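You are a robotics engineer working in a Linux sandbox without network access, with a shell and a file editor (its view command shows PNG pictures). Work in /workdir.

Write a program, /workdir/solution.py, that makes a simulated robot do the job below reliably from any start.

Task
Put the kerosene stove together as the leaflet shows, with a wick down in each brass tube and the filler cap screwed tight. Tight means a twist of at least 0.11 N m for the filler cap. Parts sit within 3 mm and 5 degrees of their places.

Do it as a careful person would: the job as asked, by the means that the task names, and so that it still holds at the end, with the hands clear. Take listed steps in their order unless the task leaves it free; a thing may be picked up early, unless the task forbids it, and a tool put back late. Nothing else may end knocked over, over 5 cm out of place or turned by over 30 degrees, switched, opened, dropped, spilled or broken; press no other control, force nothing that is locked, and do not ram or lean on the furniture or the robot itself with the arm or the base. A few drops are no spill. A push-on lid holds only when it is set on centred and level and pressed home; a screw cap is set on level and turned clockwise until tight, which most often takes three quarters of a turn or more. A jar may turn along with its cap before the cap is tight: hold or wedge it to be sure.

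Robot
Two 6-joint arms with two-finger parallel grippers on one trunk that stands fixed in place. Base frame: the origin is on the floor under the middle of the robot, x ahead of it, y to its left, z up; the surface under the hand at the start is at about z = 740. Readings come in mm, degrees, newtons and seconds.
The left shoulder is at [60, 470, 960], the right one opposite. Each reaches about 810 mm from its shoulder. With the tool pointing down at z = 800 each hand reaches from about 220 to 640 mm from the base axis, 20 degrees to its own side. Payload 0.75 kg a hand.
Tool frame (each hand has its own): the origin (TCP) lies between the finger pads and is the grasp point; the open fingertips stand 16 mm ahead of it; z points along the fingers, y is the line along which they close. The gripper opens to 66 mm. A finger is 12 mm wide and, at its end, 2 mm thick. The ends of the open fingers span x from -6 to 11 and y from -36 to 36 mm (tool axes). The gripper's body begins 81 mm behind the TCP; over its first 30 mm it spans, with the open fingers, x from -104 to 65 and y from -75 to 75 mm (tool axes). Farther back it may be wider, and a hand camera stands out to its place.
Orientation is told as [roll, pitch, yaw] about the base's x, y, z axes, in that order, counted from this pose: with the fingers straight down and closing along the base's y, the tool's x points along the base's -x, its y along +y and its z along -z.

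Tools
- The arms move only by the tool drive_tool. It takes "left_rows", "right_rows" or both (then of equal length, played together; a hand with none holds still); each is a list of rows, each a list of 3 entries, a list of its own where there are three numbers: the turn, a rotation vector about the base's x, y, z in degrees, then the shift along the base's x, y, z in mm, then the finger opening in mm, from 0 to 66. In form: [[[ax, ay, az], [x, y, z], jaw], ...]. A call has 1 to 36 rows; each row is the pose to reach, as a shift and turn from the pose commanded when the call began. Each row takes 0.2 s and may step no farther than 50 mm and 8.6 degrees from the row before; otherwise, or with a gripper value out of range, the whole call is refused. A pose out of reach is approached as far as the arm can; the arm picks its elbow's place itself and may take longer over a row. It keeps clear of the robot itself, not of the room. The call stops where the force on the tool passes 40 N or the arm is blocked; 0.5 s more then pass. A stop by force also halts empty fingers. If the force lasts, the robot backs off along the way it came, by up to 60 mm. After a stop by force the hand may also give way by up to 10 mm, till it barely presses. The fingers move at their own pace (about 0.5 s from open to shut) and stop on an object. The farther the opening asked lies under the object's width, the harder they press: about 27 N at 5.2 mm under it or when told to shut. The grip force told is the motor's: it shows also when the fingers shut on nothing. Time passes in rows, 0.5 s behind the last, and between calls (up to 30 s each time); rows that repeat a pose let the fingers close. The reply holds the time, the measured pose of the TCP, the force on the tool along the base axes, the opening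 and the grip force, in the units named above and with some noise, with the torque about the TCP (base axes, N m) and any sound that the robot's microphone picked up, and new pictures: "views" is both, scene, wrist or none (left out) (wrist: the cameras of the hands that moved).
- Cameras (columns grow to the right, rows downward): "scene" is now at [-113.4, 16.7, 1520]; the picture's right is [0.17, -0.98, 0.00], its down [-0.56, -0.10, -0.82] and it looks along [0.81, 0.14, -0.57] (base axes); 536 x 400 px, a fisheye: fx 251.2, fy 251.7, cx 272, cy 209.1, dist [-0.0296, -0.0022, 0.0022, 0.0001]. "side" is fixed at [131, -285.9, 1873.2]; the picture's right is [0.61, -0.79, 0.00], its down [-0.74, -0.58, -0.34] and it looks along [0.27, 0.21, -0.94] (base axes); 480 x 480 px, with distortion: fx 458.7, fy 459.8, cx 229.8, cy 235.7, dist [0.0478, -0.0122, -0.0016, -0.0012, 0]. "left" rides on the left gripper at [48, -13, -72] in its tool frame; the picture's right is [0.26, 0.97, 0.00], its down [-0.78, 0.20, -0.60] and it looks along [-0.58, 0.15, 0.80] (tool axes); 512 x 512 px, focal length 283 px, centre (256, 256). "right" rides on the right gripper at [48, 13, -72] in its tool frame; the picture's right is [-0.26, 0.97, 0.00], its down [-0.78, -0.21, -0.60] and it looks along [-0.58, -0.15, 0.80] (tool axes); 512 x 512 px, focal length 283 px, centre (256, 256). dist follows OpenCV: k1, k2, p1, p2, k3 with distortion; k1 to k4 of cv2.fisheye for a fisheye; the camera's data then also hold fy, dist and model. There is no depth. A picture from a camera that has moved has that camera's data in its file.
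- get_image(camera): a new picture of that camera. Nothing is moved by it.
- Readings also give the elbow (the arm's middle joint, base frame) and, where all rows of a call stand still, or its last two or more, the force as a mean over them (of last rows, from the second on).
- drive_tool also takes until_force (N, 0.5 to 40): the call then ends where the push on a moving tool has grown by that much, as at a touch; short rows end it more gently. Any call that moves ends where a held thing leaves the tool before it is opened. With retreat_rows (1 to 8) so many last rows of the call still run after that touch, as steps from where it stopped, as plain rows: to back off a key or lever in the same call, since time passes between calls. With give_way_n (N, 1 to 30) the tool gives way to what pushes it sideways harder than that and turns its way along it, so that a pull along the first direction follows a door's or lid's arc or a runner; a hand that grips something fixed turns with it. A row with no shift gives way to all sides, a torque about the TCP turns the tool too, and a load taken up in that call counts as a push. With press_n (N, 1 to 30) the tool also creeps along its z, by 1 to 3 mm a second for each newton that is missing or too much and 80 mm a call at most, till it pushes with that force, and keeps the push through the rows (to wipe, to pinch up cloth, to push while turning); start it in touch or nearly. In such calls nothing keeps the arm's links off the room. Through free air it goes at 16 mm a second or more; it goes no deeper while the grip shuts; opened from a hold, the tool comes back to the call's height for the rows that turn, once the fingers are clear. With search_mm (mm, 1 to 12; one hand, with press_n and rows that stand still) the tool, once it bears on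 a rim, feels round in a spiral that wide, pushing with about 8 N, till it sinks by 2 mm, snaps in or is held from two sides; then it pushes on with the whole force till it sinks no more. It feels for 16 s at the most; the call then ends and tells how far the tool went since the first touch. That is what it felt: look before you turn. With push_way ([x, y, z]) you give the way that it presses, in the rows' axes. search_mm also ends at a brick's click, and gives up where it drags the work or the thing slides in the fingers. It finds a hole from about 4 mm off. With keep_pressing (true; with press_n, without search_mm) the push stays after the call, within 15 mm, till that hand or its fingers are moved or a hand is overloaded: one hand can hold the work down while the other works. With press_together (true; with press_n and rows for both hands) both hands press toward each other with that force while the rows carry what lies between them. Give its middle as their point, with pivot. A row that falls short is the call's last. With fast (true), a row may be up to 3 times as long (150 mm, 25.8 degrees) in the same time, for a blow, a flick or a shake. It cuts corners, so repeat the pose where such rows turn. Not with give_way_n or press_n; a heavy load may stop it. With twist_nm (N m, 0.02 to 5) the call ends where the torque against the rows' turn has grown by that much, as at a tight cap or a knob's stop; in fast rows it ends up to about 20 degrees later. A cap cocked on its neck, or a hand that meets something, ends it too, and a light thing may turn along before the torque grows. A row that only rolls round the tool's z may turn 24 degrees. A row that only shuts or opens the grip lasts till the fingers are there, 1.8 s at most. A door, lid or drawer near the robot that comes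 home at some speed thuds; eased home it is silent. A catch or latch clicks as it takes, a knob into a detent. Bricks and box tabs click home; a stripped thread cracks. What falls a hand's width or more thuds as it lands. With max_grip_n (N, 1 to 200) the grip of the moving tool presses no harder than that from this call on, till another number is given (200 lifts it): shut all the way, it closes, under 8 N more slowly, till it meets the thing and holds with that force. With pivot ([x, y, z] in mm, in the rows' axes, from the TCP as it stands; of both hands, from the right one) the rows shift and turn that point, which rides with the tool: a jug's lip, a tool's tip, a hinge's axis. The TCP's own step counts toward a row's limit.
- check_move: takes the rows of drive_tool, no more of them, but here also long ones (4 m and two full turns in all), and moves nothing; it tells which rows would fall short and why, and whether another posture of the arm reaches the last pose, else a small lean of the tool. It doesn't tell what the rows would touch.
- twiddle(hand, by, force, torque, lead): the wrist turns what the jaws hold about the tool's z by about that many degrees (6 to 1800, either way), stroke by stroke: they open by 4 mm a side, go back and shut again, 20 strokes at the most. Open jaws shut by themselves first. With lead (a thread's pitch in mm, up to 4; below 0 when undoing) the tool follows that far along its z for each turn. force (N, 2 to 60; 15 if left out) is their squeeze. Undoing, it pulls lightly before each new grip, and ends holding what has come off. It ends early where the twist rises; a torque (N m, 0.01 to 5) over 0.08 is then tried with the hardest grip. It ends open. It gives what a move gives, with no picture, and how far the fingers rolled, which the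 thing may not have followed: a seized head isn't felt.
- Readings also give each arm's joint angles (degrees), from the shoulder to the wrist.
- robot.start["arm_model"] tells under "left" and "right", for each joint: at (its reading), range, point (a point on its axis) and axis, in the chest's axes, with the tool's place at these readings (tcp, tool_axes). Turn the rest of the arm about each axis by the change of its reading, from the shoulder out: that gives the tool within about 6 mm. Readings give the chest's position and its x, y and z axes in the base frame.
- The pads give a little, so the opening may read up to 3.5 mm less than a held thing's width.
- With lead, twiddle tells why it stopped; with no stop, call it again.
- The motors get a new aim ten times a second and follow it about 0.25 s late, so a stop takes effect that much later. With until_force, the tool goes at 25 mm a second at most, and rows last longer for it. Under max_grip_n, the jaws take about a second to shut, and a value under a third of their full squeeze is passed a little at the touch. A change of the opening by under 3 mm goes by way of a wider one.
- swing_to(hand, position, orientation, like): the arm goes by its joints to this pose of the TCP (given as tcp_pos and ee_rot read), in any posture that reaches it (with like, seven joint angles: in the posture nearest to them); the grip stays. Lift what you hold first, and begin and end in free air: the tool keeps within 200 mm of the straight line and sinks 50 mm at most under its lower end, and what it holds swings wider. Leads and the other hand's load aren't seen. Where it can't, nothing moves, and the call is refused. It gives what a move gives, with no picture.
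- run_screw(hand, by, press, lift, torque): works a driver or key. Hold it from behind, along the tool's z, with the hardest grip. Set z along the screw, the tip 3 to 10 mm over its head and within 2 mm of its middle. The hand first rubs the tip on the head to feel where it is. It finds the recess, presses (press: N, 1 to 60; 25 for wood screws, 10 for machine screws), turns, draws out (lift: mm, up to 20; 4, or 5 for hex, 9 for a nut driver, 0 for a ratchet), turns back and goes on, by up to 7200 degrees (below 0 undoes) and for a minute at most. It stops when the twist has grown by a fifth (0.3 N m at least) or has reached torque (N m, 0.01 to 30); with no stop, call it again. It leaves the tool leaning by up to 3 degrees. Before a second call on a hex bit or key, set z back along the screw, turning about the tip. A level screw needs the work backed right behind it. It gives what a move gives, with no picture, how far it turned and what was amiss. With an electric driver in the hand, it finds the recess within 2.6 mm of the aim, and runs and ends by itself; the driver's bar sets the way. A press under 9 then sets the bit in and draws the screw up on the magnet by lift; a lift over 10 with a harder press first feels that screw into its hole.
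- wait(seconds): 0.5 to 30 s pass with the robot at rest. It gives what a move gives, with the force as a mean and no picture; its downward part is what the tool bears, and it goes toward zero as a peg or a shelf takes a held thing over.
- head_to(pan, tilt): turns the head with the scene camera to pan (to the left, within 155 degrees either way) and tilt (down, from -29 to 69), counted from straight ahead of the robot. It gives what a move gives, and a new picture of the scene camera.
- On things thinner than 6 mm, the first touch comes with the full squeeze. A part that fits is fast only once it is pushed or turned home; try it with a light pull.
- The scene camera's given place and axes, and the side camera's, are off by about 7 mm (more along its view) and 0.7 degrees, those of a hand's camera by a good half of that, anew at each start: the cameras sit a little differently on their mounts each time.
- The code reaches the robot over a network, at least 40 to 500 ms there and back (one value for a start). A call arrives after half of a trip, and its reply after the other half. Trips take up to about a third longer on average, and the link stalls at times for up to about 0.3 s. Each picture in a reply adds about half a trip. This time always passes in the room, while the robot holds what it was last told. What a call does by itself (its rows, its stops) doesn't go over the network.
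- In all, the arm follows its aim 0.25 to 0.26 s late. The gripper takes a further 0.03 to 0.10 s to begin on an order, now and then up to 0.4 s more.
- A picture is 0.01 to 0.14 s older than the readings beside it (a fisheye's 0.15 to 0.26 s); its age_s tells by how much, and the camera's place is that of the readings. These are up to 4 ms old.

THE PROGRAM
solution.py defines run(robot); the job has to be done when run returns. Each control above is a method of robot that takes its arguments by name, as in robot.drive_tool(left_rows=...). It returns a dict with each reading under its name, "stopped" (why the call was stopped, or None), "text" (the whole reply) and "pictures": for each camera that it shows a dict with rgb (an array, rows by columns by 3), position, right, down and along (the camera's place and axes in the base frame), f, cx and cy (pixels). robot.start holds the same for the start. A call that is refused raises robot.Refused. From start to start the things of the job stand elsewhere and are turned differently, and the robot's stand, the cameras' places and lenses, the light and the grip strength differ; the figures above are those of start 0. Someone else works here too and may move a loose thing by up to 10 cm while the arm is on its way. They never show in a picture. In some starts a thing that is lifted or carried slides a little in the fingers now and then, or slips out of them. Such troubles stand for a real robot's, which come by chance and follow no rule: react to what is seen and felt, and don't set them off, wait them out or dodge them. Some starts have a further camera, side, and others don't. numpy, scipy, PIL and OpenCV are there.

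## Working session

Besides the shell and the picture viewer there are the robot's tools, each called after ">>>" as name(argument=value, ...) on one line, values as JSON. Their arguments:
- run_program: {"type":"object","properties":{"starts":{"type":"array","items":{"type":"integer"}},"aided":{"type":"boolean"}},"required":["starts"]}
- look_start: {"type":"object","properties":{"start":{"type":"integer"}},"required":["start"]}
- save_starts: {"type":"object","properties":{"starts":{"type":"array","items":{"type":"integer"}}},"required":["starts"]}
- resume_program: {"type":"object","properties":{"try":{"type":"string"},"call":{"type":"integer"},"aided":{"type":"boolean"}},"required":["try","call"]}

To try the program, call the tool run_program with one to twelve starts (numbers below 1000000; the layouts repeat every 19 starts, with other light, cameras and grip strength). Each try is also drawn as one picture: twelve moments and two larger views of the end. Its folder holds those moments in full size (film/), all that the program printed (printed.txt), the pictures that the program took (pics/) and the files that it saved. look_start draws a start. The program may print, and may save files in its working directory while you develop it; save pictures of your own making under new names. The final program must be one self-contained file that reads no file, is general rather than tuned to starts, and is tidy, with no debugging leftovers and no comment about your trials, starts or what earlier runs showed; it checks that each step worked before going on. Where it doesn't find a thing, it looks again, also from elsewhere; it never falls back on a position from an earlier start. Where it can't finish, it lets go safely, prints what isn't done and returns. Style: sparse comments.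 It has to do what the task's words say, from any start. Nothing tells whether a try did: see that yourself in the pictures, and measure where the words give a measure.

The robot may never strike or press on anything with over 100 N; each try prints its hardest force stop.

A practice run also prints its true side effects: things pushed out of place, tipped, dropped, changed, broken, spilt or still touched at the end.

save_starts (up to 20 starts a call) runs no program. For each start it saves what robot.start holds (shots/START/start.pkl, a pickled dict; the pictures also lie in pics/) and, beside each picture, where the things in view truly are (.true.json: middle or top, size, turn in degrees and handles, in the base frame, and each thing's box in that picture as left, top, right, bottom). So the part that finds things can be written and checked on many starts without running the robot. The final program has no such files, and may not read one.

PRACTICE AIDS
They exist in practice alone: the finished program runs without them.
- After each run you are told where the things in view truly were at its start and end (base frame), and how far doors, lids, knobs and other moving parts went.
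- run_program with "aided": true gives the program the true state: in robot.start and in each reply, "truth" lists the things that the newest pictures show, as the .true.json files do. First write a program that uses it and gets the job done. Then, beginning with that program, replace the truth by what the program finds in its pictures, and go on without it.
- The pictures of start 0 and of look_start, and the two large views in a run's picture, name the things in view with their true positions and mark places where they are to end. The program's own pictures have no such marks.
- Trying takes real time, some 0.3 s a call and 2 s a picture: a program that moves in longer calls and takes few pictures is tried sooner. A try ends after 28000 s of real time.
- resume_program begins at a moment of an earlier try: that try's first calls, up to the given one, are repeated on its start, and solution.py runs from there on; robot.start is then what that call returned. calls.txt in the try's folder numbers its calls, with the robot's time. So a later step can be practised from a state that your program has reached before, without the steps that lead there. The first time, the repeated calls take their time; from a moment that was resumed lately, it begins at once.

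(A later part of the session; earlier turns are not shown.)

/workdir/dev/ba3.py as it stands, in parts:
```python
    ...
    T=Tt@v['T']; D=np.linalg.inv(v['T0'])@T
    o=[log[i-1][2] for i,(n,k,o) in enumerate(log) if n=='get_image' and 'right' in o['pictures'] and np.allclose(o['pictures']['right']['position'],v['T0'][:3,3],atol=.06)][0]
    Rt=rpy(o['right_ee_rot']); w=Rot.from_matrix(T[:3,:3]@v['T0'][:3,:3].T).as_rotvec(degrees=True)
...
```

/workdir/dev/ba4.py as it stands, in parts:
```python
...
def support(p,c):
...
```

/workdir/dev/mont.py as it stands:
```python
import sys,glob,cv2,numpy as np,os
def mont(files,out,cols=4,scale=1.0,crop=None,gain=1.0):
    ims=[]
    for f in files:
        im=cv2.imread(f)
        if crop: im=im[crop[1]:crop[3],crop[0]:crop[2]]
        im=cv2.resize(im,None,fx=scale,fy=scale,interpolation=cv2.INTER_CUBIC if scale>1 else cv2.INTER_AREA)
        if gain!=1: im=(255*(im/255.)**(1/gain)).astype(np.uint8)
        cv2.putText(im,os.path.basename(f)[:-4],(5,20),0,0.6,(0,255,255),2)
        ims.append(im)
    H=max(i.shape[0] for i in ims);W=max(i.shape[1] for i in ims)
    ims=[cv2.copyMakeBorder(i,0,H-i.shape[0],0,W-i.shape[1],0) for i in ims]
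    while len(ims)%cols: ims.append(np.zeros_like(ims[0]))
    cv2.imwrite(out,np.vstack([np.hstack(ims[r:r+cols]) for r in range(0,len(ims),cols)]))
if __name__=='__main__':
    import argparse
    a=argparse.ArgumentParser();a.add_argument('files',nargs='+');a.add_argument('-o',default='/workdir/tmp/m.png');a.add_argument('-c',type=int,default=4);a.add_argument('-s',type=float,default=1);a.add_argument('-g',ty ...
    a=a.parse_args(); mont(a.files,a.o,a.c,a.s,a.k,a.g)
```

```bash
mkdir -p /workdir/src; cd /workdir; cat > src/a_geom.py <<'E'
"""Assembles the kerosene stove: filler cap, six wicks, two sleeves, heat shield, pan support.

Units are mm and degrees. Edge models of the parts are fitted to the pictures, and one Kalman
filter turns the fits into the places of the parts and the errors of arms and cameras.
"""
import itertools
import math

import cv2
import numpy as np
from scipy.spatial.transform import Rotation

inv, norm = np.linalg.inv, np.linalg.norm


# ---------------------------------------------------------------- poses

def turn(axis, angle):
    c, s = math.cos(math.radians(angle)), math.sin(math.radians(angle))
    i, j = (axis + 1) % 3, (axis + 2) % 3
    rot = np.eye(3)
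    rot[i, i], rot[i, j], rot[j, i], rot[j, j] = c, -s, s, c
    return rot


def pose(rot=None, place=(0, 0, 0)):
    result = np.eye(4)
    if rot is not None:
        result[:3, :3] = rot
    result[:3, 3] = place
    return result


def shift(x=0.0, y=0.0, z=0.0):
    return pose(None, (x, y, z))


def spin(angle):
    return pose(turn(2, angle))


def to_pose(vector):
    return pose(cv2.Rodrigues(np.radians(np.array(vector[:3], float)))[0], vector[3:])


def to_vector(frame):
    return np.r_[Rotation.from_matrix(frame[:3, :3]).as_rotvec(degrees=True), frame[:3, 3]]


def apply(frame, points):
    return np.asarray(points) @ frame[:3, :3].T + frame[:3, 3]


def unit(vectors):
    return vectors / (norm(vectors, axis=-1, keepdims=True) + 1e-12)


def polar(radius, angle, z=0.0):
    return np.array([radius * math.cos(math.radians(angle)), radius * math.sin(math.radians(angle)), z])


def bearing(vector):
    return math.degrees(math.atan2(vector[1], vector[0]))


def wrap(angle, period=360.0):
    return (angle + period / 2) % period - period / 2


def lean(frame):
    return math.degrees(math.acos(np.clip(frame[2, 2], -1, 1)))


DOWN = np.diag([-1.0, 1.0, -1.0])


def pointing(place, yaw, tilt):
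    """Tool pose with the fingers down, leaning by tilt toward the direction yaw."""
    return pose(turn(2, yaw) @ turn(1, -tilt) @ DOWN, place)


# ---------------------------------------------------------------- arm kinematics

AXES = (2, 1, 1, 0, 1, 0)
UPPER_ARM, FOREARM, HAND = np.array([59.55, 0, 300]), 300.0, 199.7
LINKS = np.array([(0, 0, 0), (0, 0, 0), UPPER_ARM, (FOREARM, 0, 0), (0, 0, 0), (0, 0, 0)])
FLANGE = np.array([[0, 0, 1], [0, 1, 0], [-1, 0, 0.0]])
LOW, HIGH = np.array([-150, -60, 14, -110, 12, -168]), np.array([150, 66, 160, 110, 121, 168])
REACH = 594.0


def chain(shoulder, q):
    """Tool pose, joint places and joint axes."""
    rot, place, places, axes = np.eye(3), shoulder, [], []
    for axis, link, angle in zip(AXES, LINKS, q - np.array([0, 0, 90, 0, 0, 0])):
        place = place + rot @ link
        rot = rot @ turn(axis, angle)
        places.append(place)
        axes.append(rot[:, axis])
    return pose(rot @ FLANGE, place + HAND * rot[:, 0]), np.array(places), np.array(axes)


def solve(shoulder, tool):
    """Joint angles for a tool pose, elbow up; the wrist is drawn in where it is too far."""
    wrist = tool[:3, 3] - HAND * tool[:3, 2] - shoulder
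    upper = norm(UPPER_ARM)
    span = np.clip(norm(wrist), 50, upper + FOREARM - 0.5)
    rise = math.degrees(math.atan2(wrist[2], math.hypot(wrist[0], wrist[1])))
    at_shoulder = math.degrees(math.acos((span ** 2 + upper ** 2 - FOREARM ** 2) / (2 * span * upper)))
    at_wrist = math.degrees(math.acos((span ** 2 + FOREARM ** 2 - upper ** 2) / (2 * span * FOREARM)))
    q0 = bearing(wrist)
    q1 = bearing(UPPER_ARM[::2]) - rise - at_shoulder
    q2 = at_wrist - rise - q1 + 90
    rest = (turn(2, q0) @ turn(1, q1 + q2 - 90)).T @ tool[:3, :3] @ FLANGE.T
    return np.array([q0, q1, q2, bearing((-rest[2, 0], rest[1, 0])),
                     math.degrees(math.acos(np.clip(rest[0, 0], -1, 1))), bearing((rest[0, 2], rest[0, 1]))])


def gravity_load(q):
    """Torque of the arm's own weight on each joint, in N m."""
    tool, places, axes = chain(np.zeros(3), q)
    masses = ((places[2] / 2, 0.8, 2), ((places[2] + places[3]) / 2, 0.8, 3),
              (apply(tool, (-10, 0, -125)), 0.9, 6))
    load = np.zeros(6)
    for centre, mass, joints in masses:
        arm = centre - places[:joints]
        load[:joints] += 0.00981 * mass * (arm[:, 0] * axes[:joints, 1] - arm[:, 1] * axes[:joints, 0])
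    return load


E
cat > src/b_edges.py <<'E'
# ---------------------------------------------------------------- edge models

# How the inside of an edge differs from its outside, as weights on log red, green and blue.
ANY, COOL, DARK, PALE, BRASS = range(5)
CONTRAST = np.array([(0, 0, 0), (-1, 0, 1), (-0.6, -0.2, 0.2), (-0.1, 0.3, 0.7), (-0.7, 1.7, -1)], np.float32)
UNSIGNED = np.array([(0.3, 0.4, 0.2), (0.6, 0, -0.6), (-0.3, 0.6, -0.3)], np.float32)


def edges(points, tangents, kind, radius=0.0, facing=(0, 0, 0)):
    """Rows of place, tangent, facing, radius and kind. Seen from outside, the inside is on the left."""
    rows = np.zeros((len(points), 11))
    rows[:, :3], rows[:, 3:6], rows[:, 6:9], rows[:, 9], rows[:, 10] = points, tangents, facing, radius, kind
    return rows


def ring(centre, r, z, count, kind=ANY, side=0, bead=0.0, hole=False):
    """A level circle; side 1 keeps the near part and -1 the far part."""
    out = np.array([polar(1, a) for a in (np.arange(count) + 0.5) * 360 / count])
    tangents = np.cross((0, 0, -1 if hole else 1), out)
    return edges(out * r + (centre[0], centre[1], z), tangents, kind, bead, side * out)


def wall(centre, r, low, high, count, kind=ANY):
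    """Both outlines of an upright cylinder."""
    points = np.linspace((centre[0], centre[1], low), (centre[0], centre[1], high), count)
    return np.vstack([edges(points, (0, 0, way), kind, r) for way in (1, -1)])


def line(start, end, count, kind=ANY, facing=(0, 0, 0)):
    start, end = np.array(start, float), np.array(end, float)
    steps = (np.arange(count)[:, None] + 0.5) / count
    return edges(start + steps * (end - start), unit(end - start), kind, 0, facing)


def solid(centre, r, low, high, hollow=False):
    return (centre[0], centre[1], r, low, high, hollow)


def hidden(points, eye, solids):
    """Which points lie behind one of the upright cylinders."""
    if not len(solids):
        return np.zeros(len(points), bool)
    x, y, r, low, high, hollow = np.array(solids, float).T
    ray = eye - points
    dx, dy = points[:, :1] - x, points[:, 1:2] - y
    a = ray[:, :1] ** 2 + ray[:, 1:2] ** 2 + 1e-9
    b = dx * ray[:, :1] + dy * ray[:, 1:2]
    square = b * b - a * (dx * dx + dy * dy - (r - 0.4) ** 2)
    root = np.sqrt(np.maximum(square, 0))
    enter, leave = (-b - root) / a, (-b + root) / a
    ends = (np.array([low + 0.4, high - 0.4])[:, None] - points[:, 2:]) / (ray[:, 2:] + 1e-9)
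    first, last = np.maximum(ends.min(0), 0.005), np.minimum(ends.max(0), 1)
    walls = ((enter > first) & (enter < last)) | ((leave > first) & (leave < last))
    filled = np.maximum(enter, first) < np.minimum(leave, last)
    return ((square > 0) & np.where(hollow > 0, walls, filled)).any(1)


class Shape:
    def __init__(self, rows, solids=()):
        self.rows, self.solids = np.vstack(rows), list(solids)

    def outline(self, eye):
        """The rows with round parts moved out to their outline, and which of them face the eye."""
        rows = self.rows.copy()
        points, tangents, radius = rows[:, :3], rows[:, 3:6], rows[:, 9:10]
        sight = eye - points
        across = sight - tangents * (sight * tangents).sum(1, keepdims=True)
        sine = radius / (norm(across, axis=1, keepdims=True) + 1e-9)
        across = unit(across)
        points += radius * (sine * across + np.sqrt(np.maximum(1 - sine ** 2, 0)) * np.cross(tangents, across))
        shown = ((sight * rows[:, 6:9]).sum(1) >= 0) & (sine[:, 0] < 0.9)
        return rows, shown & ~hidden(points, eye, self.solids)


# ---------------------------------------------------------------- pictures

class Picture:
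    def __init__(self, data):
        left, _, right = np.linalg.svd(np.array([data["right"], data["down"], data["along"]], float).T)
        self.camera = pose(left @ right, data["position"])
        self.focal = np.array([data["f"], data.get("fy", data["f"])], np.float32)
        self.centre = np.array([data["cx"], data["cy"]], np.float32) - 0.5
        self.fisheye = np.array(data["dist"], np.float32) if "fish" in str(data.get("model")) else None
        self.log = np.log(np.asarray(data["rgb"], np.float32)[..., :3] + 10)
        self.free = np.pad(np.ones(np.subtract(self.log.shape[:2], 8), np.uint8), 4)
        self.slopes = {}

    def project(self, points):
        flat, depth = points[..., :2], points[..., 2:]
        if self.fisheye is None:
            return np.where(depth > 5, flat / np.maximum(depth, 5), 99) * self.focal + self.centre
        off_axis = np.hypot(flat[..., :1], flat[..., 1:]) + 1e-6
        angle = np.arctan2(off_axis, depth)
        bend = 1 + sum(k * angle ** (2 * i + 2) for i, k in enumerate(self.fisheye))
        return flat / off_axis * angle * bend * self.focal + self.centre

    def trace(self, frame, rows):
        """Pixels of edge points, and the unit normals toward their inside."""
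        pixels = self.project(apply(frame, rows[:, :3]))
        along = unit(self.project(apply(frame, rows[:, :3] + 0.1 * rows[:, 3:6])) - pixels)
        return pixels, np.c_[along[:, 1], -along[:, 0]]

    @staticmethod
    def sample(image, pixels):
        pixels = np.clip(pixels, -9, 9999).astype(np.float32)
        return cv2.remap(image, pixels, None, cv2.INTER_LINEAR)

    def open_at(self, pixels):
        return self.sample(self.free, pixels[None])[0] > 0

    def strength(self, pixels, normals, kinds, blur, signed):
        """How well the picture shows each edge, for several sets of pixels at once."""
        if blur not in self.slopes:
            smooth = cv2.GaussianBlur(self.log, (0, 0), blur)
            self.slopes[blur] = [cv2.Sobel(smooth, -1, x, 1 - x, scale=math.hypot(blur, 1) / 8) for x in (1, 0)]
        dx, dy = (self.sample(slope, pixels) for slope in self.slopes[blur])
        nx, ny = normals.T.astype(np.float32)[..., None]
        across, along = dx * nx + dy * ny, dx * ny - dy * nx
        plain, stray = (np.sqrt(cv2.transform(cv2.transform(g, UNSIGNED) ** 2, np.ones((1, 3))))
                        .reshape(pixels.shape[:2]) for g in (across, along))
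        if signed:
            coloured = np.einsum("mnc,nc->mn", across, CONTRAST[kinds])
            plain = np.where(kinds == ANY, plain, np.maximum(coloured, 0.15 * plain))
        return plain - 0.5 * stray


def saturate(strength):
    strength = np.maximum(strength, 0) ** 2
    return strength / (strength + 0.05 ** 2)


class Fit:
    """One guess at the pose of a shape in a camera's frame, drawn onto the picture's edges."""

    def __init__(self, picture, shape, frame, spread, signed, screens=()):
        self.picture, self.shape, self.signed, self.screens = picture, shape, signed, screens
        self.prior, self.frame, self.spread = frame, frame, spread
        self.score, self.count, self.support = 0.0, 0, 0.0
        self.information, self.pull = np.zeros((6, 6)), np.zeros(6)

    def visible(self):
        rows, shown = self.shape.outline(inv(self.frame)[:3, 3])
        points = apply(self.frame, rows[:, :3])
        shown &= self.picture.open_at(self.picture.project(points))
        for back, solids in self.screens:
            shown &= ~hidden(apply(back, points), back[:3, 3], solids)
        return rows[shown]

    def flow(self, rows):
        """Pixel motion of each point for each of the six small moves of the shape."""
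        here = self.picture.project(apply(self.frame, rows[:, :3]))
        return np.stack([self.picture.project(apply(self.frame @ to_pose(move), rows[:, :3])) - here
                         for move in 0.01 * np.eye(6)], -1) / 0.01

    def scan(self, step, reach=2.7, keep=4, budget=6000):
        """Scores a grid of poses within the spread; returns (score, pose) of the best peaks."""
        rows = self.visible()
        if len(rows) < 8:
            return []
        rows = rows[np.linspace(0, len(rows) - 1, min(len(rows), 160)).astype(int)]
        normals = self.picture.trace(self.frame, rows)[1]
        values, vectors = np.linalg.eigh(self.spread)
        root = vectors * np.sqrt(np.maximum(values, 0))
        motion = np.einsum("nij,ni->nj", self.flow(rows), normals) @ root
        _, sizes, ways = np.linalg.svd(motion / math.sqrt(len(rows) / 2), full_matrices=False)
        while np.prod(2 * np.round(reach * sizes / step) + 1) > budget:
            step *= 1.1
        ticks = [np.arange(-n, n + 1) * step / (s + 1e-9) for s, n in zip(sizes, np.round(reach * sizes / step))]
        grid = np.stack(np.meshgrid(*ticks), -1).reshape(-1, 6)
        moves = grid @ ways @ root.T
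        rots = (self.frame[:3, :3] @ Rotation.from_rotvec(moves[:, :3], degrees=True).as_matrix()).astype(np.float32)
        places = apply(self.frame, moves[:, 3:]).astype(np.float32)
        points = rows[:, :3].astype(np.float32) @ rots.transpose(0, 2, 1) + places[:, None]
        pixels = self.picture.project(points)
        found = self.picture.strength(pixels, normals, rows[:, 10].astype(int), max(1, round(step / 2)), self.signed)
        free = self.picture.sample(self.picture.free, pixels)
        scores = (saturate(found) * free).sum(1) / np.maximum(free.sum(1), 0.7 * len(rows))
        peaks = []
        while len(peaks) < keep and scores.max() > 0:
            best = scores.argmax()
            peaks.append((scores[best], self.frame @ to_pose(moves[best])))
            scores[norm((grid - grid[best]) * sizes, axis=1) < 2.5 * step] = 0
        return peaks

    def refine(self, ranges=(5, 3, 3, 2, 2)):
        stiffness = inv(self.spread + 1e-6 * np.eye(6))
        for span in ranges:
            rows = self.visible()
            if len(rows) < 8:
                self.score, self.count, self.support = 0.0, 0, 0.0
                return self
            pixels, normals = self.picture.trace(self.frame, rows)
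            offsets = np.arange(-span, span + 0.1, 0.5)
            found = self.picture.strength(pixels + offsets[:, None, None] * normals, normals,
                                          rows[:, 10].astype(int), 0.7 if span < 5 else 1, self.signed)
            peak = (found[1:-1] >= found[:-2]) & (found[1:-1] > found[2:])
            worth = peak * saturate(found[1:-1]) * np.exp(-(offsets[1:-1, None] / span) ** 2)
            best, each = worth.argmax(0) + 1, np.arange(len(rows))
            before, top, after = (found[best + i, each] for i in (-1, 0, 1))
            miss = offsets[best] + 0.25 * np.clip((before - after) / (before - 2 * top + after - 1e-9), -1, 1)
            trust = saturate(top) * peak.any(0)
            slope = np.einsum("nij,ni->nj", self.flow(rows), normals)
            away, move = to_vector(inv(self.prior) @ self.frame), np.zeros(6)
            for _ in range(3):
                weight = trust / (1 + ((miss - slope @ move) / (0.35 * span)) ** 2) ** 2
                self.information, self.pull = slope.T @ (slope * weight[:, None]), slope.T @ (weight * miss)
                move = np.linalg.solve(self.information + stiffness, self.pull - stiffness @ away)
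            self.pull = self.pull - self.information @ move
            self.frame = self.frame @ to_pose(move)
            self.support = float((trust * np.exp(-((miss - slope @ move) / 1.2) ** 2)).sum())
            self.count, self.score = len(rows), self.support / len(rows)
        return self

    def surprise(self):
        away = to_vector(inv(self.prior) @ self.frame)
        return float(away @ np.linalg.solve(self.spread + 1e-6 * np.eye(6), away))


E
cat > src/c_shapes.py <<'E'
# ---------------------------------------------------------------- the stove's parts

MIDDLE = (0, 0)
NECK = polar(91.2, 0)
POST_ANGLES = (60, 180, 300)
POSTS = [polar(91.2, a) for a in POST_ANGLES]
TUBES = [polar(33.7, 30 + 60 * i) for i in range(6)]
HOLES = [np.array([x, y, 0.0]) for x in (-36, 0, 36) for y in (-20, 20)]


def tank_shape():
    rows = [ring(MIDDLE, 113, 50.4, 60, COOL, -1), ring(MIDDLE, 113, 50.4, 40, ANY, 1), ring(MIDDLE, 106.9, 56.3, 50),
            ring(MIDDLE, 112.2, 0, 70, COOL, 1), ring(MIDDLE, 66.4, 93.1, 50, ANY, -1),
            ring(MIDDLE, 66.4, 90, 50, ANY, 1), ring(MIDDLE, 56.3, 101.9, 40), ring(MIDDLE, 59.7, 99.9, 30, ANY, 1),
            ring(MIDDLE, 41.5, 101.9, 30), ring(MIDDLE, 44.8, 99.9, 24, ANY, 1), ring(MIDDLE, 19.9, 103, 24),
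            ring(NECK, 7.7, 72.2, 14, BRASS, hole=True), ring(NECK, 10.9, 71.1, 20, BRASS, -1),
            wall(NECK, 10.9, 59, 69, 4, BRASS), ring(NECK, 10.9, 56.3, 16, BRASS, 1)]
    solids = [solid(MIDDLE, 110, 0, 50.4), solid(MIDDLE, 106.9, 0, 56.3), solid(MIDDLE, 66.4, 90, 93.1),
              solid(MIDDLE, 56.3, 93, 101.9, True), solid(MIDDLE, 41.5, 93, 101.9, True),
              solid(MIDDLE, 19.9, 93, 103), solid(NECK, 10.9, 56, 71.1)]
    for tube in TUBES:
        rows += [ring(tube, 7.45, 103.8, 10), ring(tube, 5.2, 102.8, 8)]
        solids.append(solid(tube, 7.45, 56, 103.8, True))
    for post in POSTS:
        rows += [wall(post, 7.24, 62, 186, 14, DARK), wall(post, 3.8, 193, 199, 3, DARK), ring(post, 7.24, 190, 8)]
        solids += [solid(post, 7.24, 56, 190), solid(post, 3.8, 190, 201)]
    return Shape(rows, solids)


def cap_shape(r=15, top=16, rim=14.2, bevel=1.0):
    return Shape([ring(MIDDLE, r - bevel, top - bevel, 36, BRASS, -1, bevel), ring(MIDDLE, rim, top, 16, ANY, 1),
                  wall(MIDDLE, r, 3, top - 3, 4, BRASS), ring(MIDDLE, r, 0.5, 28, BRASS, 1)], [solid(MIDDLE, r, 0, top - 1)])


def wick_rows(centre, low, high, r=4.75):
    return [wall(centre, r, low, high - 3, 8, PALE), ring(centre, r - 2, high - 2, 10, PALE, -1, 2)]


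def block_shape(filled=range(6), a=54, b=37, h=26, wr=4.75, wt=62):
    rows, corners = [], [(a, -b), (a, b), (-a, b), (-a, -b)]
    for start, end in zip(corners, corners[1:] + corners[:1]):
        out = (end[1] - start[1], start[0] - end[0], 0)
        rows += [line((*start, h), (*end, h), 9), line((*start, 0), (*end, 0), 5, ANY, out)]
    solids = []
    for i in filled:
        rows += wick_rows(HOLES[i], h + 4, wt, wr)
        solids.append(solid(HOLES[i], wr, h, wt - 1))
    return Shape(rows, solids)


def narrow_shape(r=23.7, disc=28, top=73, under=71, foot=24.5):
    return Shape([ring(MIDDLE, disc, top, 48, COOL, -1), ring(MIDDLE, disc, under, 40, ANY, 1),
                  wall(MIDDLE, r, 4, 68, 14, COOL), ring(MIDDLE, foot, 0, 40, COOL, 1)],
                 [solid(MIDDLE, r, 0, under), solid(MIDDLE, disc, under, top)])


def tube_shape(r=48, rim=48, top=76, bead=0.8, foot=48.5):
    return Shape([ring(MIDDLE, rim, top - bead, 64, ANY, 0, bead), ring(MIDDLE, rim, top - bead, 64, ANY, 0, bead, True),
                  wall(MIDDLE, r, 6, top - 6, 16, COOL), ring(MIDDLE, foot, 0.5, 70, COOL, 1)],
                 [solid(MIDDLE, r - 1, 0, top - 2, True)])


def support_shape(outer=78.2, inner=67.3, h=4.7, eye=11.35, eh=7.8, hole=4.65, f0=42, f1=76.8, t=1.6, top=22):
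    rows = [ring(MIDDLE, outer, h, 60, DARK, -1), ring(MIDDLE, outer, 0, 60, DARK, 1),
            ring(MIDDLE, inner, h, 60, DARK, 1, hole=True), ring(MIDDLE, inner, 0, 60, DARK, -1, hole=True)]
    solids = []
    for post in POSTS:
        rows += [ring(post, eye, eh, 18, DARK, -1), ring(post, eye, 0, 18, DARK, 1), ring(post, hole, eh, 8)]
        solids.append(solid(post, eye, 0, eh))
    for angle in range(30, 360, 60):
        a, b, c, d = apply(spin(angle), [(f0, -t, top), (f1, -t, top), (f1, t, top), (f0, t, top)])
        rows += [line(a, b, 5, DARK, polar(1, angle + 90)), line(c, d, 5, DARK, polar(1, angle - 90))]
    return Shape(rows, solids)


E
cat > dev/lib.py <<'E'
import sys,os,glob,json,pickle,time
os.environ.setdefault('OMP_NUM_THREADS','1'); os.environ.setdefault('OPENBLAS_NUM_THREADS','1')
for _f in sorted(glob.glob('/workdir/src/[a-z]_*.py')): exec(compile(open(_f).read(),_f,'exec'))
np.set_printoptions(precision=2,suppress=True,linewidth=170)
def loadraw(path):
    d=json.load(open(path[:-4]+'.json')); d['rgb']=cv2.imread(path)[:,:,::-1].copy(); return d
def canvas(pic,s=2,g=.75):
    im=np.clip(np.exp(pic.log)-10,0,255)[:,:,::-1]
    return cv2.resize((255*(im/255)**g).astype(np.uint8),None,fx=s,fy=s,interpolation=cv2.INTER_CUBIC)
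def drawfit(im,f,s=2,col=(0,0,255),r=14):
    rows=f.visible()
    if not len(rows): return im
    u,n=f.picture.trace(f.frame,rows)
    for a,b,k in zip(u,n,rows[:,10]):
        p=tuple(int(x) for x in ((a+.5)*s-.5)*16); cv2.circle(im,p,r,col,-1,cv2.LINE_AA,4)
    return im
def grid(ims,cols,out='/workdir/tmp/m.png'):
    H=max(i.shape[0] for i in ims);W=max(i.shape[1] for i in ims)
    ims=[cv2.copyMakeBorder(i,0,H-i.shape[0],0,W-i.shape[1],0) for i in ims]
    while len(ims)%cols: ims.append(np.zeros_like(ims[0]))
    cv2.imwrite(out,np.vstack([np.hstack(ims[r:r+cols]) for r in range(0,len(ims),cols)]))
E
cat > tmp/t1.py <<'E'
exec(open('/workdir/dev/lib.py').read())
for s in range(0,38,5):
    d=pickle.load(open(f'/workdir/shots/{s}/start.pkl','rb'))
    for h,sg in(('left',-1),('right',1)):
        T=pose(Rotation.from_euler('xyz',d[h+'_ee_rot'],degrees=True).as_matrix()@DOWN,d[h+'_tcp_pos'])
        sh=np.array([60,-sg*470,960.]); q=solve(sh,T); qr=np.delete(d[h+'_joint angles'],2)*[sg,1,1,sg,1,sg]
        print(s,h,q,q-qr,np.abs(chain(sh,q)[0]-T).max().round(6),gravity_load(q))
print({k:(v if k!='rgb' else v.shape) for k,v in d['pictures']['scene'].items()}); print({k:(v if k!='rgb' else v.shape) for k,v in d['pictures']['left'].items()})
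E
python3 tmp/t1.py; python3 dev/mont.py runs/004_start0/pics/0{28,30,33,34}_right.png shots/{3,8}/pics/000_{left,right}.png -c 4 -g 1.8 -s 0.85
```

```text
0 left [-35.55  17.16  83.33  -0.07  80.81 -35.43] [-0.05 -0.04  0.03  0.03  0.01 -0.13] 0.0 [ 0.    6.81  3.82 -0.05  0.06  0.  ]
0 right [52.36 18.72 74.92  0.02 87.64 52.05] [-0.04  0.02 -0.08 -0.08  0.04 -0.05] 0.0 [ 0.    7.    3.86  0.07  0.04 -0.  ]
5 left [-42.33  15.61  85.55  -0.01  80.04 -42.23] [-0.03  0.01  0.05 -0.01 -0.06 -0.03] 0.0 [ 0.    6.65  3.81 -0.06  0.05  0.  ]
5 right [53.34 23.36 69.23  0.04 88.69 53.04] [-0.06 -0.04  0.03  0.04 -0.01  0.04] 0.0 [ 0.    7.44  3.86  0.07  0.04 -0.  ]
10 left [-51.35  14.3   74.97   0.    92.02 -51.14] [-0.05 -0.   -0.03  0.    0.02 -0.04] 0.0 [ 0.    6.58  3.87 -0.07  0.04  0.  ]
10 right [60.27 13.77 72.32  0.06 95.21 59.97] [-0.03 -0.03  0.02 -0.04  0.01  0.07] 0.0 [ 0.    6.51  3.85  0.08  0.03 -0.  ]
15 left [-40.21   6.13  90.07  -0.04  84.94 -40.  ] [-0.01  0.03  0.07  0.06 -0.16 -0.1 ] 0.0 [ 0.    5.74  3.86 -0.06  0.05  0.  ]
15 right [51.25 13.23 81.69  0.05 86.28 50.94] [ 0.05  0.03 -0.01 -0.05 -0.02  0.14] 0.0 [ 0.    6.46  3.85  0.07  0.04 -0.  ]
20 left [-50.62   9.87  84.95   0.03  86.32 -50.41] [-0.02 -0.03  0.05  0.03 -0.08 -0.01] 0.0 [ 0.    6.12  3.86 -0.07  0.04  0.  ]
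20 right [52.32 18.21 73.4   0.02 89.67 52.11] [ 0.02  0.01  0.    0.02 -0.13  0.11] 0.0 [ 0.    6.96  3.86  0.07  0.04 -0.  ]
25 left [-53.49  24.68  66.41  -0.1   90.11 -53.18] [ 0.01 -0.02  0.11  0.1  -0.09  0.02] 0.0 [ 0.    7.56  3.86 -0.07  0.04  0.  ]
25 right [50.62  9.8  79.58  0.03 91.69 50.42] [ 0.02 -0.    0.08 -0.07 -0.01  0.02] 0.0 [ 0.    6.13  3.87  0.07  0.04 -0.  ]
30 left [-15.12  -2.39  90.89  -0.07  92.52 -15.12] [-0.02 -0.09 -0.01  0.03 -0.08 -0.02] 0.0 [ 0.    4.87  3.9  -0.02  0.07  0.  ]
30 right [ 63.45  36.46  37.6    0.08 107.32  62.97] [-0.05  0.16 -0.2  -0.02  0.12  0.07] 0.0 [ 0.    8.36  3.7   0.07  0.02 -0.  ]
35 left [-41.65  11.63  84.92   0.07  84.59 -41.55] [-0.05  0.03 -0.08  0.07 -0.01 -0.05] 0.0 [ 0.    6.3   3.85 -0.06  0.05  0.  ]
35 right [50.45  8.48 78.37 -0.03 94.43 50.15] [ 0.05 -0.02 -0.03 -0.03 -0.07  0.05] 0.0 [ 0.    5.99  3.86  0.07  0.04 -0.  ]
{'position': array([-149.6,  -13.1, 1472.6]), 'right': array([-0.22, -0.97,  0.  ]), 'down': array([-0.91,  0.21, -0.36]), 'along': array([ 0.35, -0.08, -0.93]), 'f': 251.2, 'cx': 272.0, 'cy': 209.1, 'fy': 251.7, 'dist': array([-0.03, -0.  ,  0.  ,  0.  ]), 'model': 'fisheye', 'age_s': 0.193, 'rgb': (400, 536, 3)}
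{'position': array([ 321.6,  182.4, 1081. ]), 'right': array([-0.25,  0.97,  0.02]), 'down': array([0.78, 0.2 , 0.59]), 'along': array([ 0.57,  0.16, -0.81]), 'f': 283.4, 'cx': 256.0, 'cy': 256.0, 'age_s': 0.079, 'rgb': (512, 512, 3)}
```

View /workdir/tmp/m.png

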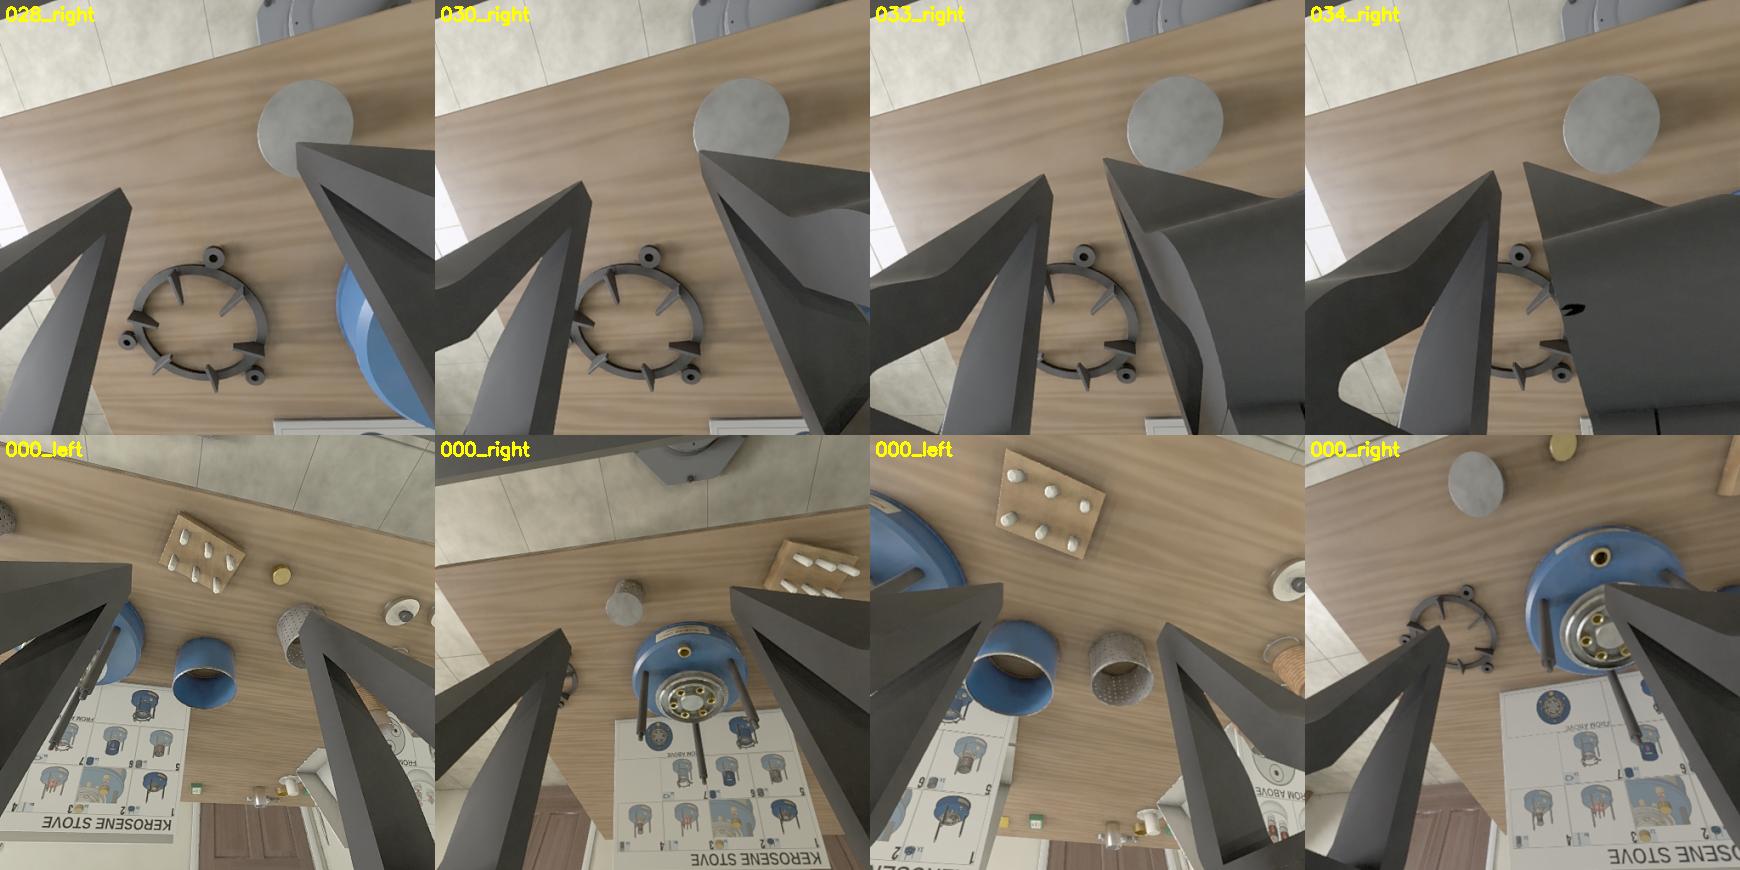

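```bash
cd /workdir; cat > dev/fing.py <<'E'
exec(open('/workdir/dev/lib.py').read())
from scipy.optimize import least_squares
def mount(s):
    al=np.array([-0.5773,-s*0.1526,0.8021]); r=unit(np.array([-s*0.2556,0.9668,0])); al=unit(al-r*(al@r))
    return pose(np.c_[r,np.cross(al,r),al],(48.4,s*12.7,-72.45))
def fshape(p,op):
    rows=[]
    for m in(1,-1):
        h=op/2
        A,A2,B,C,D=[np.array([x,m*(h+y),z]) for x,y,z in((p[0],p[1],p[2]),(p[0],p[10],p[2]),(p[3],p[4],p[5]),(p[6],p[7],-25),(p[8],p[9],-45))]
        E=[(C,A2+.04*(C-A2),14),(A+.15*(B-A),B+.15*(A-B),5),(B+.03*(D-B),D,14)]
        for a,b,n in E: rows.append(line(a,b,n,DARK) if m*SG>0 else line(b,a,n,DARK))
    return Shape(rows)
SG=1
if __name__=='__main__':
    # hand-picked pixels for a first guess (start 0, right)
    M=mount(1); pic=Picture(loadraw('/workdir/runs/004_start0/pics/028_right.png'))
    obs={65.8:dict(fA=(141,220),fB=(155,244),nA=(347,168),nB=(349,198),fC=(0,298),nC=(511,177),fD=(80,511),nD=(511,497)),
         44:dict(fA=(173,213),fB=(185,238),nA=(312,177),nB=(314,203),fC=(78,272),nC=(511,201),fD=(130,511),nD=(455,511)),
         22:dict(fA=(205,204),fB=(215,231),nA=(274,186),fC=(110,268),nC=(470,236),fD=(178,511),nD=(385,511))}
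    def res(x):
        p=x[:10]; T=inv(M@to_pose(x[10:])); r=[]
        for op,o in obs.items():
            for k,m in(('f',-1),('n',1)):
                A,B,C,D=[pic.project(apply(T,[[a,m*(op/2+b),c]]))[0] for a,b,c in(p[0:3],p[3:6],(p[6],p[7],-25),(p[8],p[9],-45))]
                r+=list(A-o[k+'A'])
                if k+'B' in o: r+=list(B-o[k+'B'])
                cr=lambda a,b:a[0]*b[1]-a[1]*b[0]
                r+=[cr(unit(C-A),o[k+'C']-A),cr(unit(D-B),o[k+'D']-B)]
        return np.r_[r,x[10:13]/.4,x[13:]/3]
    o=least_squares(res,np.r_[11,1,14,0,0,14,20,10,-15,0,np.zeros(6)]); print(o.x,o.fun)
    p=np.r_[o.x[:10],o.x[1]]
    V=[]
    for s in range(38):
        d=pickle.load(open(f'/workdir/shots/{s}/start.pkl','rb'))
        for h,sg in(('left',-1),('right',1)):
            pic=Picture(d['pictures'][h]); S=np.diag([.5]*3+[4.]*3)**2
            op=d[h+'_opening']; f=Fit(pic,fshape(p,op),inv(mount(sg)),S,True)
            fs=[Fit(pic,f.shape,f.prior,S*4,True) for _ in range(3)]
            for g,(sc,T) in zip(fs,f.scan(4,keep=3)): g.frame=T; g.refine((8,5,3,2,2))
            f=max(fs,key=lambda g:g.score); V.append((s,h,sg,op,f)); print(s,h,round(f.score,2),to_vector(inv(mount(sg))@inv(f.frame)))
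    grid([drawfit(canvas(v[4].picture,1,.6),v[4],1,r=24) for v in V[:6]],3)
    pickle.dump((p,[(s,h,sg,op,f.frame,f.score) for s,h,sg,op,f in V]),open('/workdir/tmp/fing0.pkl','wb'))
E
python3 dev/fing.py | head -40
```

```text
[ 12.75   0.92  10.91   3.71   0.45   9.5   19.19  18.35 -15.51   7.01  -0.09  -0.78   0.48   3.31  -0.7   -0.52] [ 1.92  0.75  0.64  0.12  0.49  5.05 -0.23 -0.25 -0.18 -0.77 -2.35  7.31 -0.54  0.07 -0.79 -0.82 -3.88 -0.62 -1.67  0.22  0.01  2.68 -4.29 -2.8  -1.55  1.01 -0.86 -1.08
 -4.39 -0.81  1.08  0.39  2.36 -2.54 -0.23 -1.96  1.2   1.1  -0.23 -0.17]
0 left 0.41 [ 0.08 -0.14 -1.29  2.33 -1.33  5.7 ]
0 right 0.53 [-0.41 -0.28 -1.07 -0.32 -1.19  3.69]
1 left 0.51 [-0.33  1.18  0.29 -3.49  3.07 -8.4 ]
1 right 0.51 [-0.25  0.09 -1.36 -4.82 -1.83 -0.52]
2 left 0.4 [-0.27  0.46  1.06  1.54 -4.58  2.86]
2 right 0.56 [-0.31 -0.74 -0.53  4.54 -4.86 -0.59]
3 left 0.59 [ 0.05 -0.23 -1.28 -3.    0.03 11.42]
3 right 0.57 [-0.21 -0.03 -1.36 -1.23 -2.82 -0.11]
4 left 0.44 [-0.04 -0.89  0.54  3.73  1.23 -5.56]
4 right 0.58 [ -0.23  -0.71  -0.76  -0.28  -6.54 -13.57]
5 left 0.42 [ 0.46 -0.21 -0.06 10.4  -0.17 10.16]
5 right 0.47 [-0.61  0.44  0.18 -3.05  0.44 -0.62]
6 left 0.53 [ 0.01  1.57 -0.34 -2.17 -3.31 -9.92]
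6 right 0.55 [ -0.37  -0.16  -1.18  -1.03  -1.64 -11.67]
7 left 0.48 [ 0.07  1.37  0.48 -3.39  4.8  -9.66]
7 right 0.58 [  0.18  -0.12  -0.67  -3.84  -2.34 -12.39]
8 left 0.49 [ -0.11  -0.45   0.59   3.93   1.54 -10.76]
8 right 0.46 [-0.5  -0.4  -0.82 -3.16 -1.67 -1.58]
9 left 0.51 [ -0.21   0.87   0.94  -3.93   4.66 -10.4 ]
9 right 0.59 [ 0.13 -0.62 -0.92 -0.07 -3.62  3.71]
10 left 0.54 [-0.18  0.83  0.63 -1.09  2.7  -9.31]
10 right 0.61 [ 0.5   0.84  0.39 -3.93  2.64 -9.03]
11 left 0.5 [ -0.6    0.48   1.13  -1.23   1.21 -12.8 ]
11 right 0.44 [-1.13  0.46  0.78 -0.82 -1.31 -5.89]
12 left 0.5 [ -0.36   0.94   0.24  -1.46   1.37 -14.73]
12 right 0.6 [ 0.28 -0.07 -0.63 -4.98  1.09 -4.08]
13 left 0.55 [ -0.21   0.96   0.43   2.23  -2.1  -13.42]
13 right 0.61 [-0.23 -0.2  -1.61 -6.54 -1.14  5.29]
14 left 0.5 [ -0.12   0.5    0.93  -1.34   0.56 -10.81]
14 right 0.47 [-1.75  0.02 -0.11 -0.72 -1.36  1.61]
15 left 0.44 [ 0.18 -0.51 -0.87  3.3   2.3  -8.72]
15 right 0.43 [ 0.44 -0.11  1.55 -5.68 -1.65  7.89]
16 left 0.64 [-0.64  3.3  -1.07 -5.76 -1.25 -4.19]
16 right 0.55 [ 0.2  -0.43 -1.06  0.36  3.71 -4.45]
17 left 0.46 [ 0.25 -0.59 -0.28  5.25  6.94 -9.71]
17 right 0.55 [-0.3  -0.76 -0.86 -0.65  1.45  1.26]
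18 left 0.53 [ 0.07  1.57 -0.5  -6.69 -2.1  -8.97]
18 right 0.58 [-0.39 -0.1  -0.81 -6.19  1.84 -3.06]
```

View /workdir/tmp/m.png

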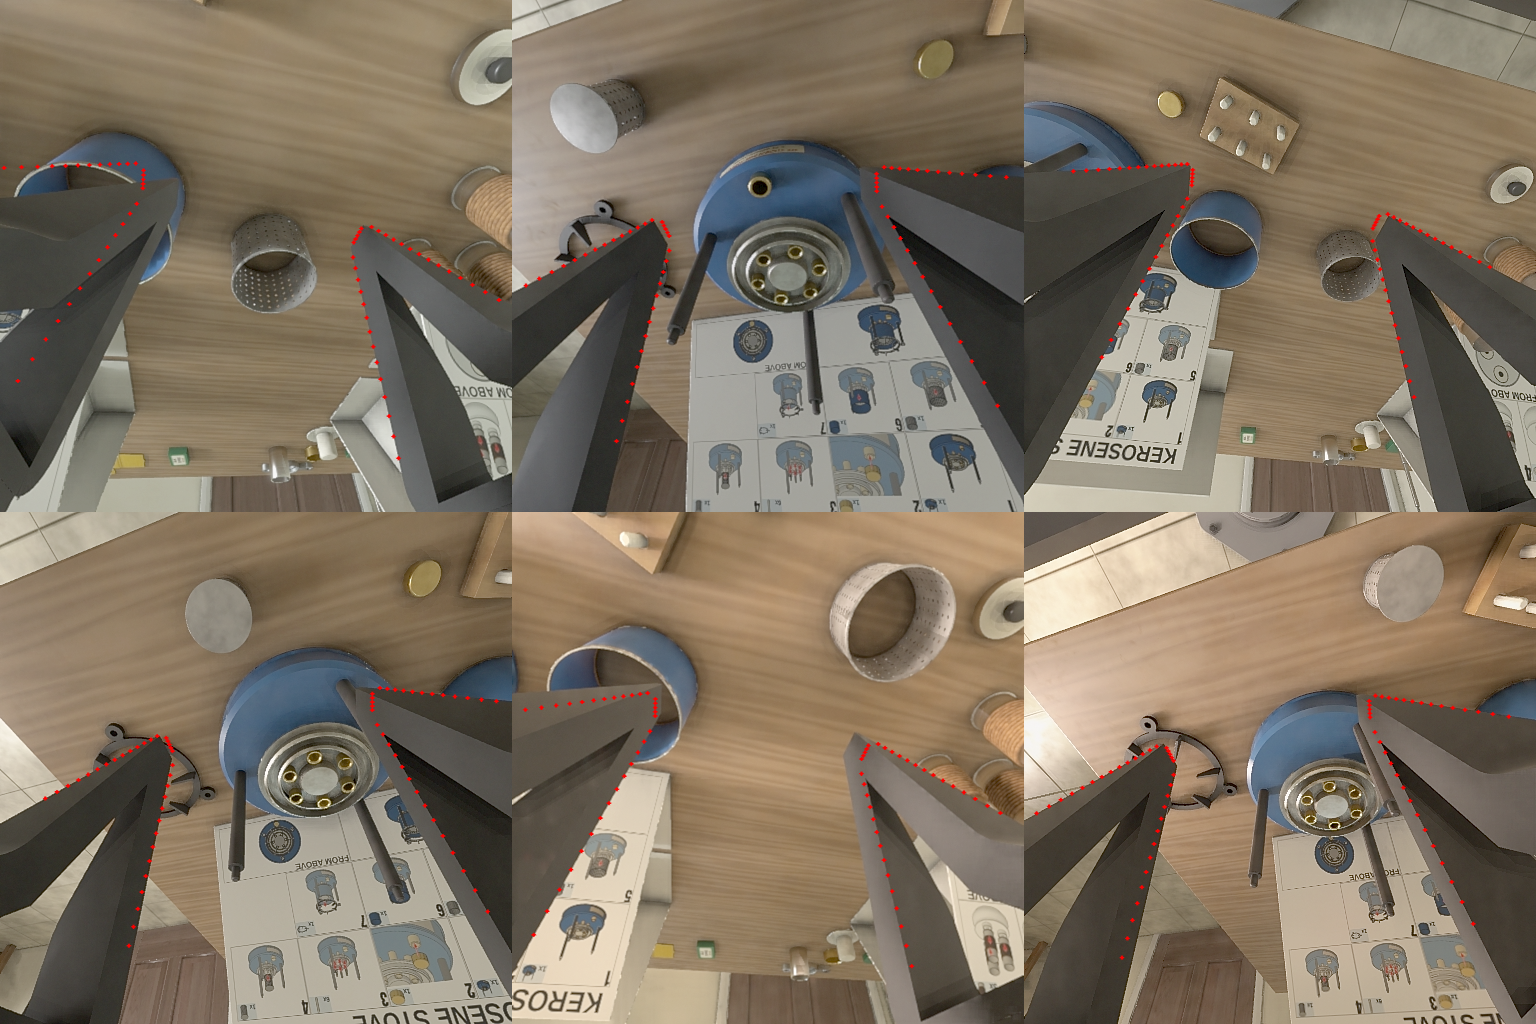

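```bash
cd /workdir; cat > dev/fing2.py <<'E'
exec(open('/workdir/dev/lib.py').read())
from scipy.optimize import least_squares
def fitline(pic,a,b,R=(5,3,2)):
    a,b=np.array(a,float),np.array(b,float)
    for r in R:
        t=unit(b-a); n=np.array([t[1],-t[0]]); k=np.linspace(0,1,max(8,int(norm(b-a)/3))); P=a+k[:,None]*(b-a); off=np.arange(-r,r+.01,.25)
        S=pic.strength(P+off[:,None,None]*n,np.tile(n,(len(P),1)),np.zeros(len(P),int),.7,False); S=np.sqrt(np.maximum(S,0))
        best=(-1,)
        for o0 in off:
            idx=np.round((o0+(off[:,None]-o0)*k+r)/.25).astype(int); sc=S[idx,np.arange(len(P))].mean(1); j=sc.argmax()
            if sc[j]>best[0]: best=(sc[j],o0,off[j])
        a=a+best[1]*n; b=b+best[2]*n
    return a,b,best[0]
def finger(pic,A,B,C,D,search=28):
    A,B,C,D=map(lambda v:np.array(v,float),(A,B,C,D)); C=A+unit(C-A)*85; D=B+unit(D-B)*130
    segs=[(A+.06*(C-A),C,16),(A+.15*(B-A),B+.15*(A-B),10),(B+.05*(D-B),D,16)]
    P=np.vstack([np.linspace(a,b,n) for a,b,n in segs]); N=np.vstack([np.tile(unit(b-a)[::-1]*[1,-1],(n,1)) for a,b,n in segs])
    g=np.stack(np.meshgrid(*[np.arange(-search,search+1.,1)]*2),-1).reshape(-1,2)
    sc=saturate(pic.strength(P+g[:,None],N,np.zeros(len(P),int),2,False)/2).mean(1); d=g[sc.argmax()]
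    return [fitline(pic,a+d,b+d,(9,3,1.5) if n==16 else (3,2)) for a,b,n in segs]
V=[];ims=[]
def add(pic,key,op,o,search):
    L={k:finger(pic,o[k+'A'],o[k+'B'],o[k+'C'],o[k+'D'],search) for k in 'fn'}; V.append((key,op,L))
    im=canvas(pic,1,.6)
    for k in L:
        for a,b,s in L[k]: cv2.line(im,tuple((a*16).astype(int)),tuple((b*16).astype(int)),(0,0,255),1,cv2.LINE_AA,4)
    ims.append(im[130:400,40:470])
o66=dict(fA=(141,220),fB=(155,244),nA=(347,168),nB=(349,198),fC=(0,298),nC=(511,177),fD=(80,511),nD=(511,497))
for n,op,o in(('028',65.8,o66),('030',44,dict(fA=(173,213),fB=(185,238),nA=(312,177),nB=(314,203),fC=(78,272),nC=(511,201),fD=(130,511),nD=(455,511))),('033',22,dict(fA=(205,204),fB=(215,231),nA=(274,186),nB=(283,212),fC=(110,268),nC=(470,236),fD=(178,511),nD=(385,511)))):
    add(Picture(loadraw(f'/workdir/runs/004_start0/pics/{n}_right.png')),(0,'right'),op,o,4)
for s in range(38):
    d=pickle.load(open(f'/workdir/shots/{s}/start.pkl','rb'))
    for h in('left','right'):
        p=dict(d['pictures'][h])
        if h=='left': p['rgb']=p['rgb'][:,::-1].copy()
        add(Picture(p),(s,h),d[h+'_opening'],o66,30)
pickle.dump(V,open('/workdir/tmp/fing2.pkl','wb')); grid(ims[:16],4)
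E
python3 dev/fing2.py; python3 - <<'E'
import pickle
s,l=pickle.load(open('/workdir/runs/004_start0/log.pkl','rb'))
for i,(n,k,o) in enumerate(l):
    if 25<i<36: print(i+1,n,o.get('right_opening'))
E
```

```text
27 drive_tool 22.2
28 drive_tool 11.1
29 drive_tool 0.0
30 drive_tool 65.9
31 swing_to 65.9
32 swing_to 65.9
33 wait 65.9
34 drive_tool 65.9
35 wait 65.9
36 drive_tool 65.9
```

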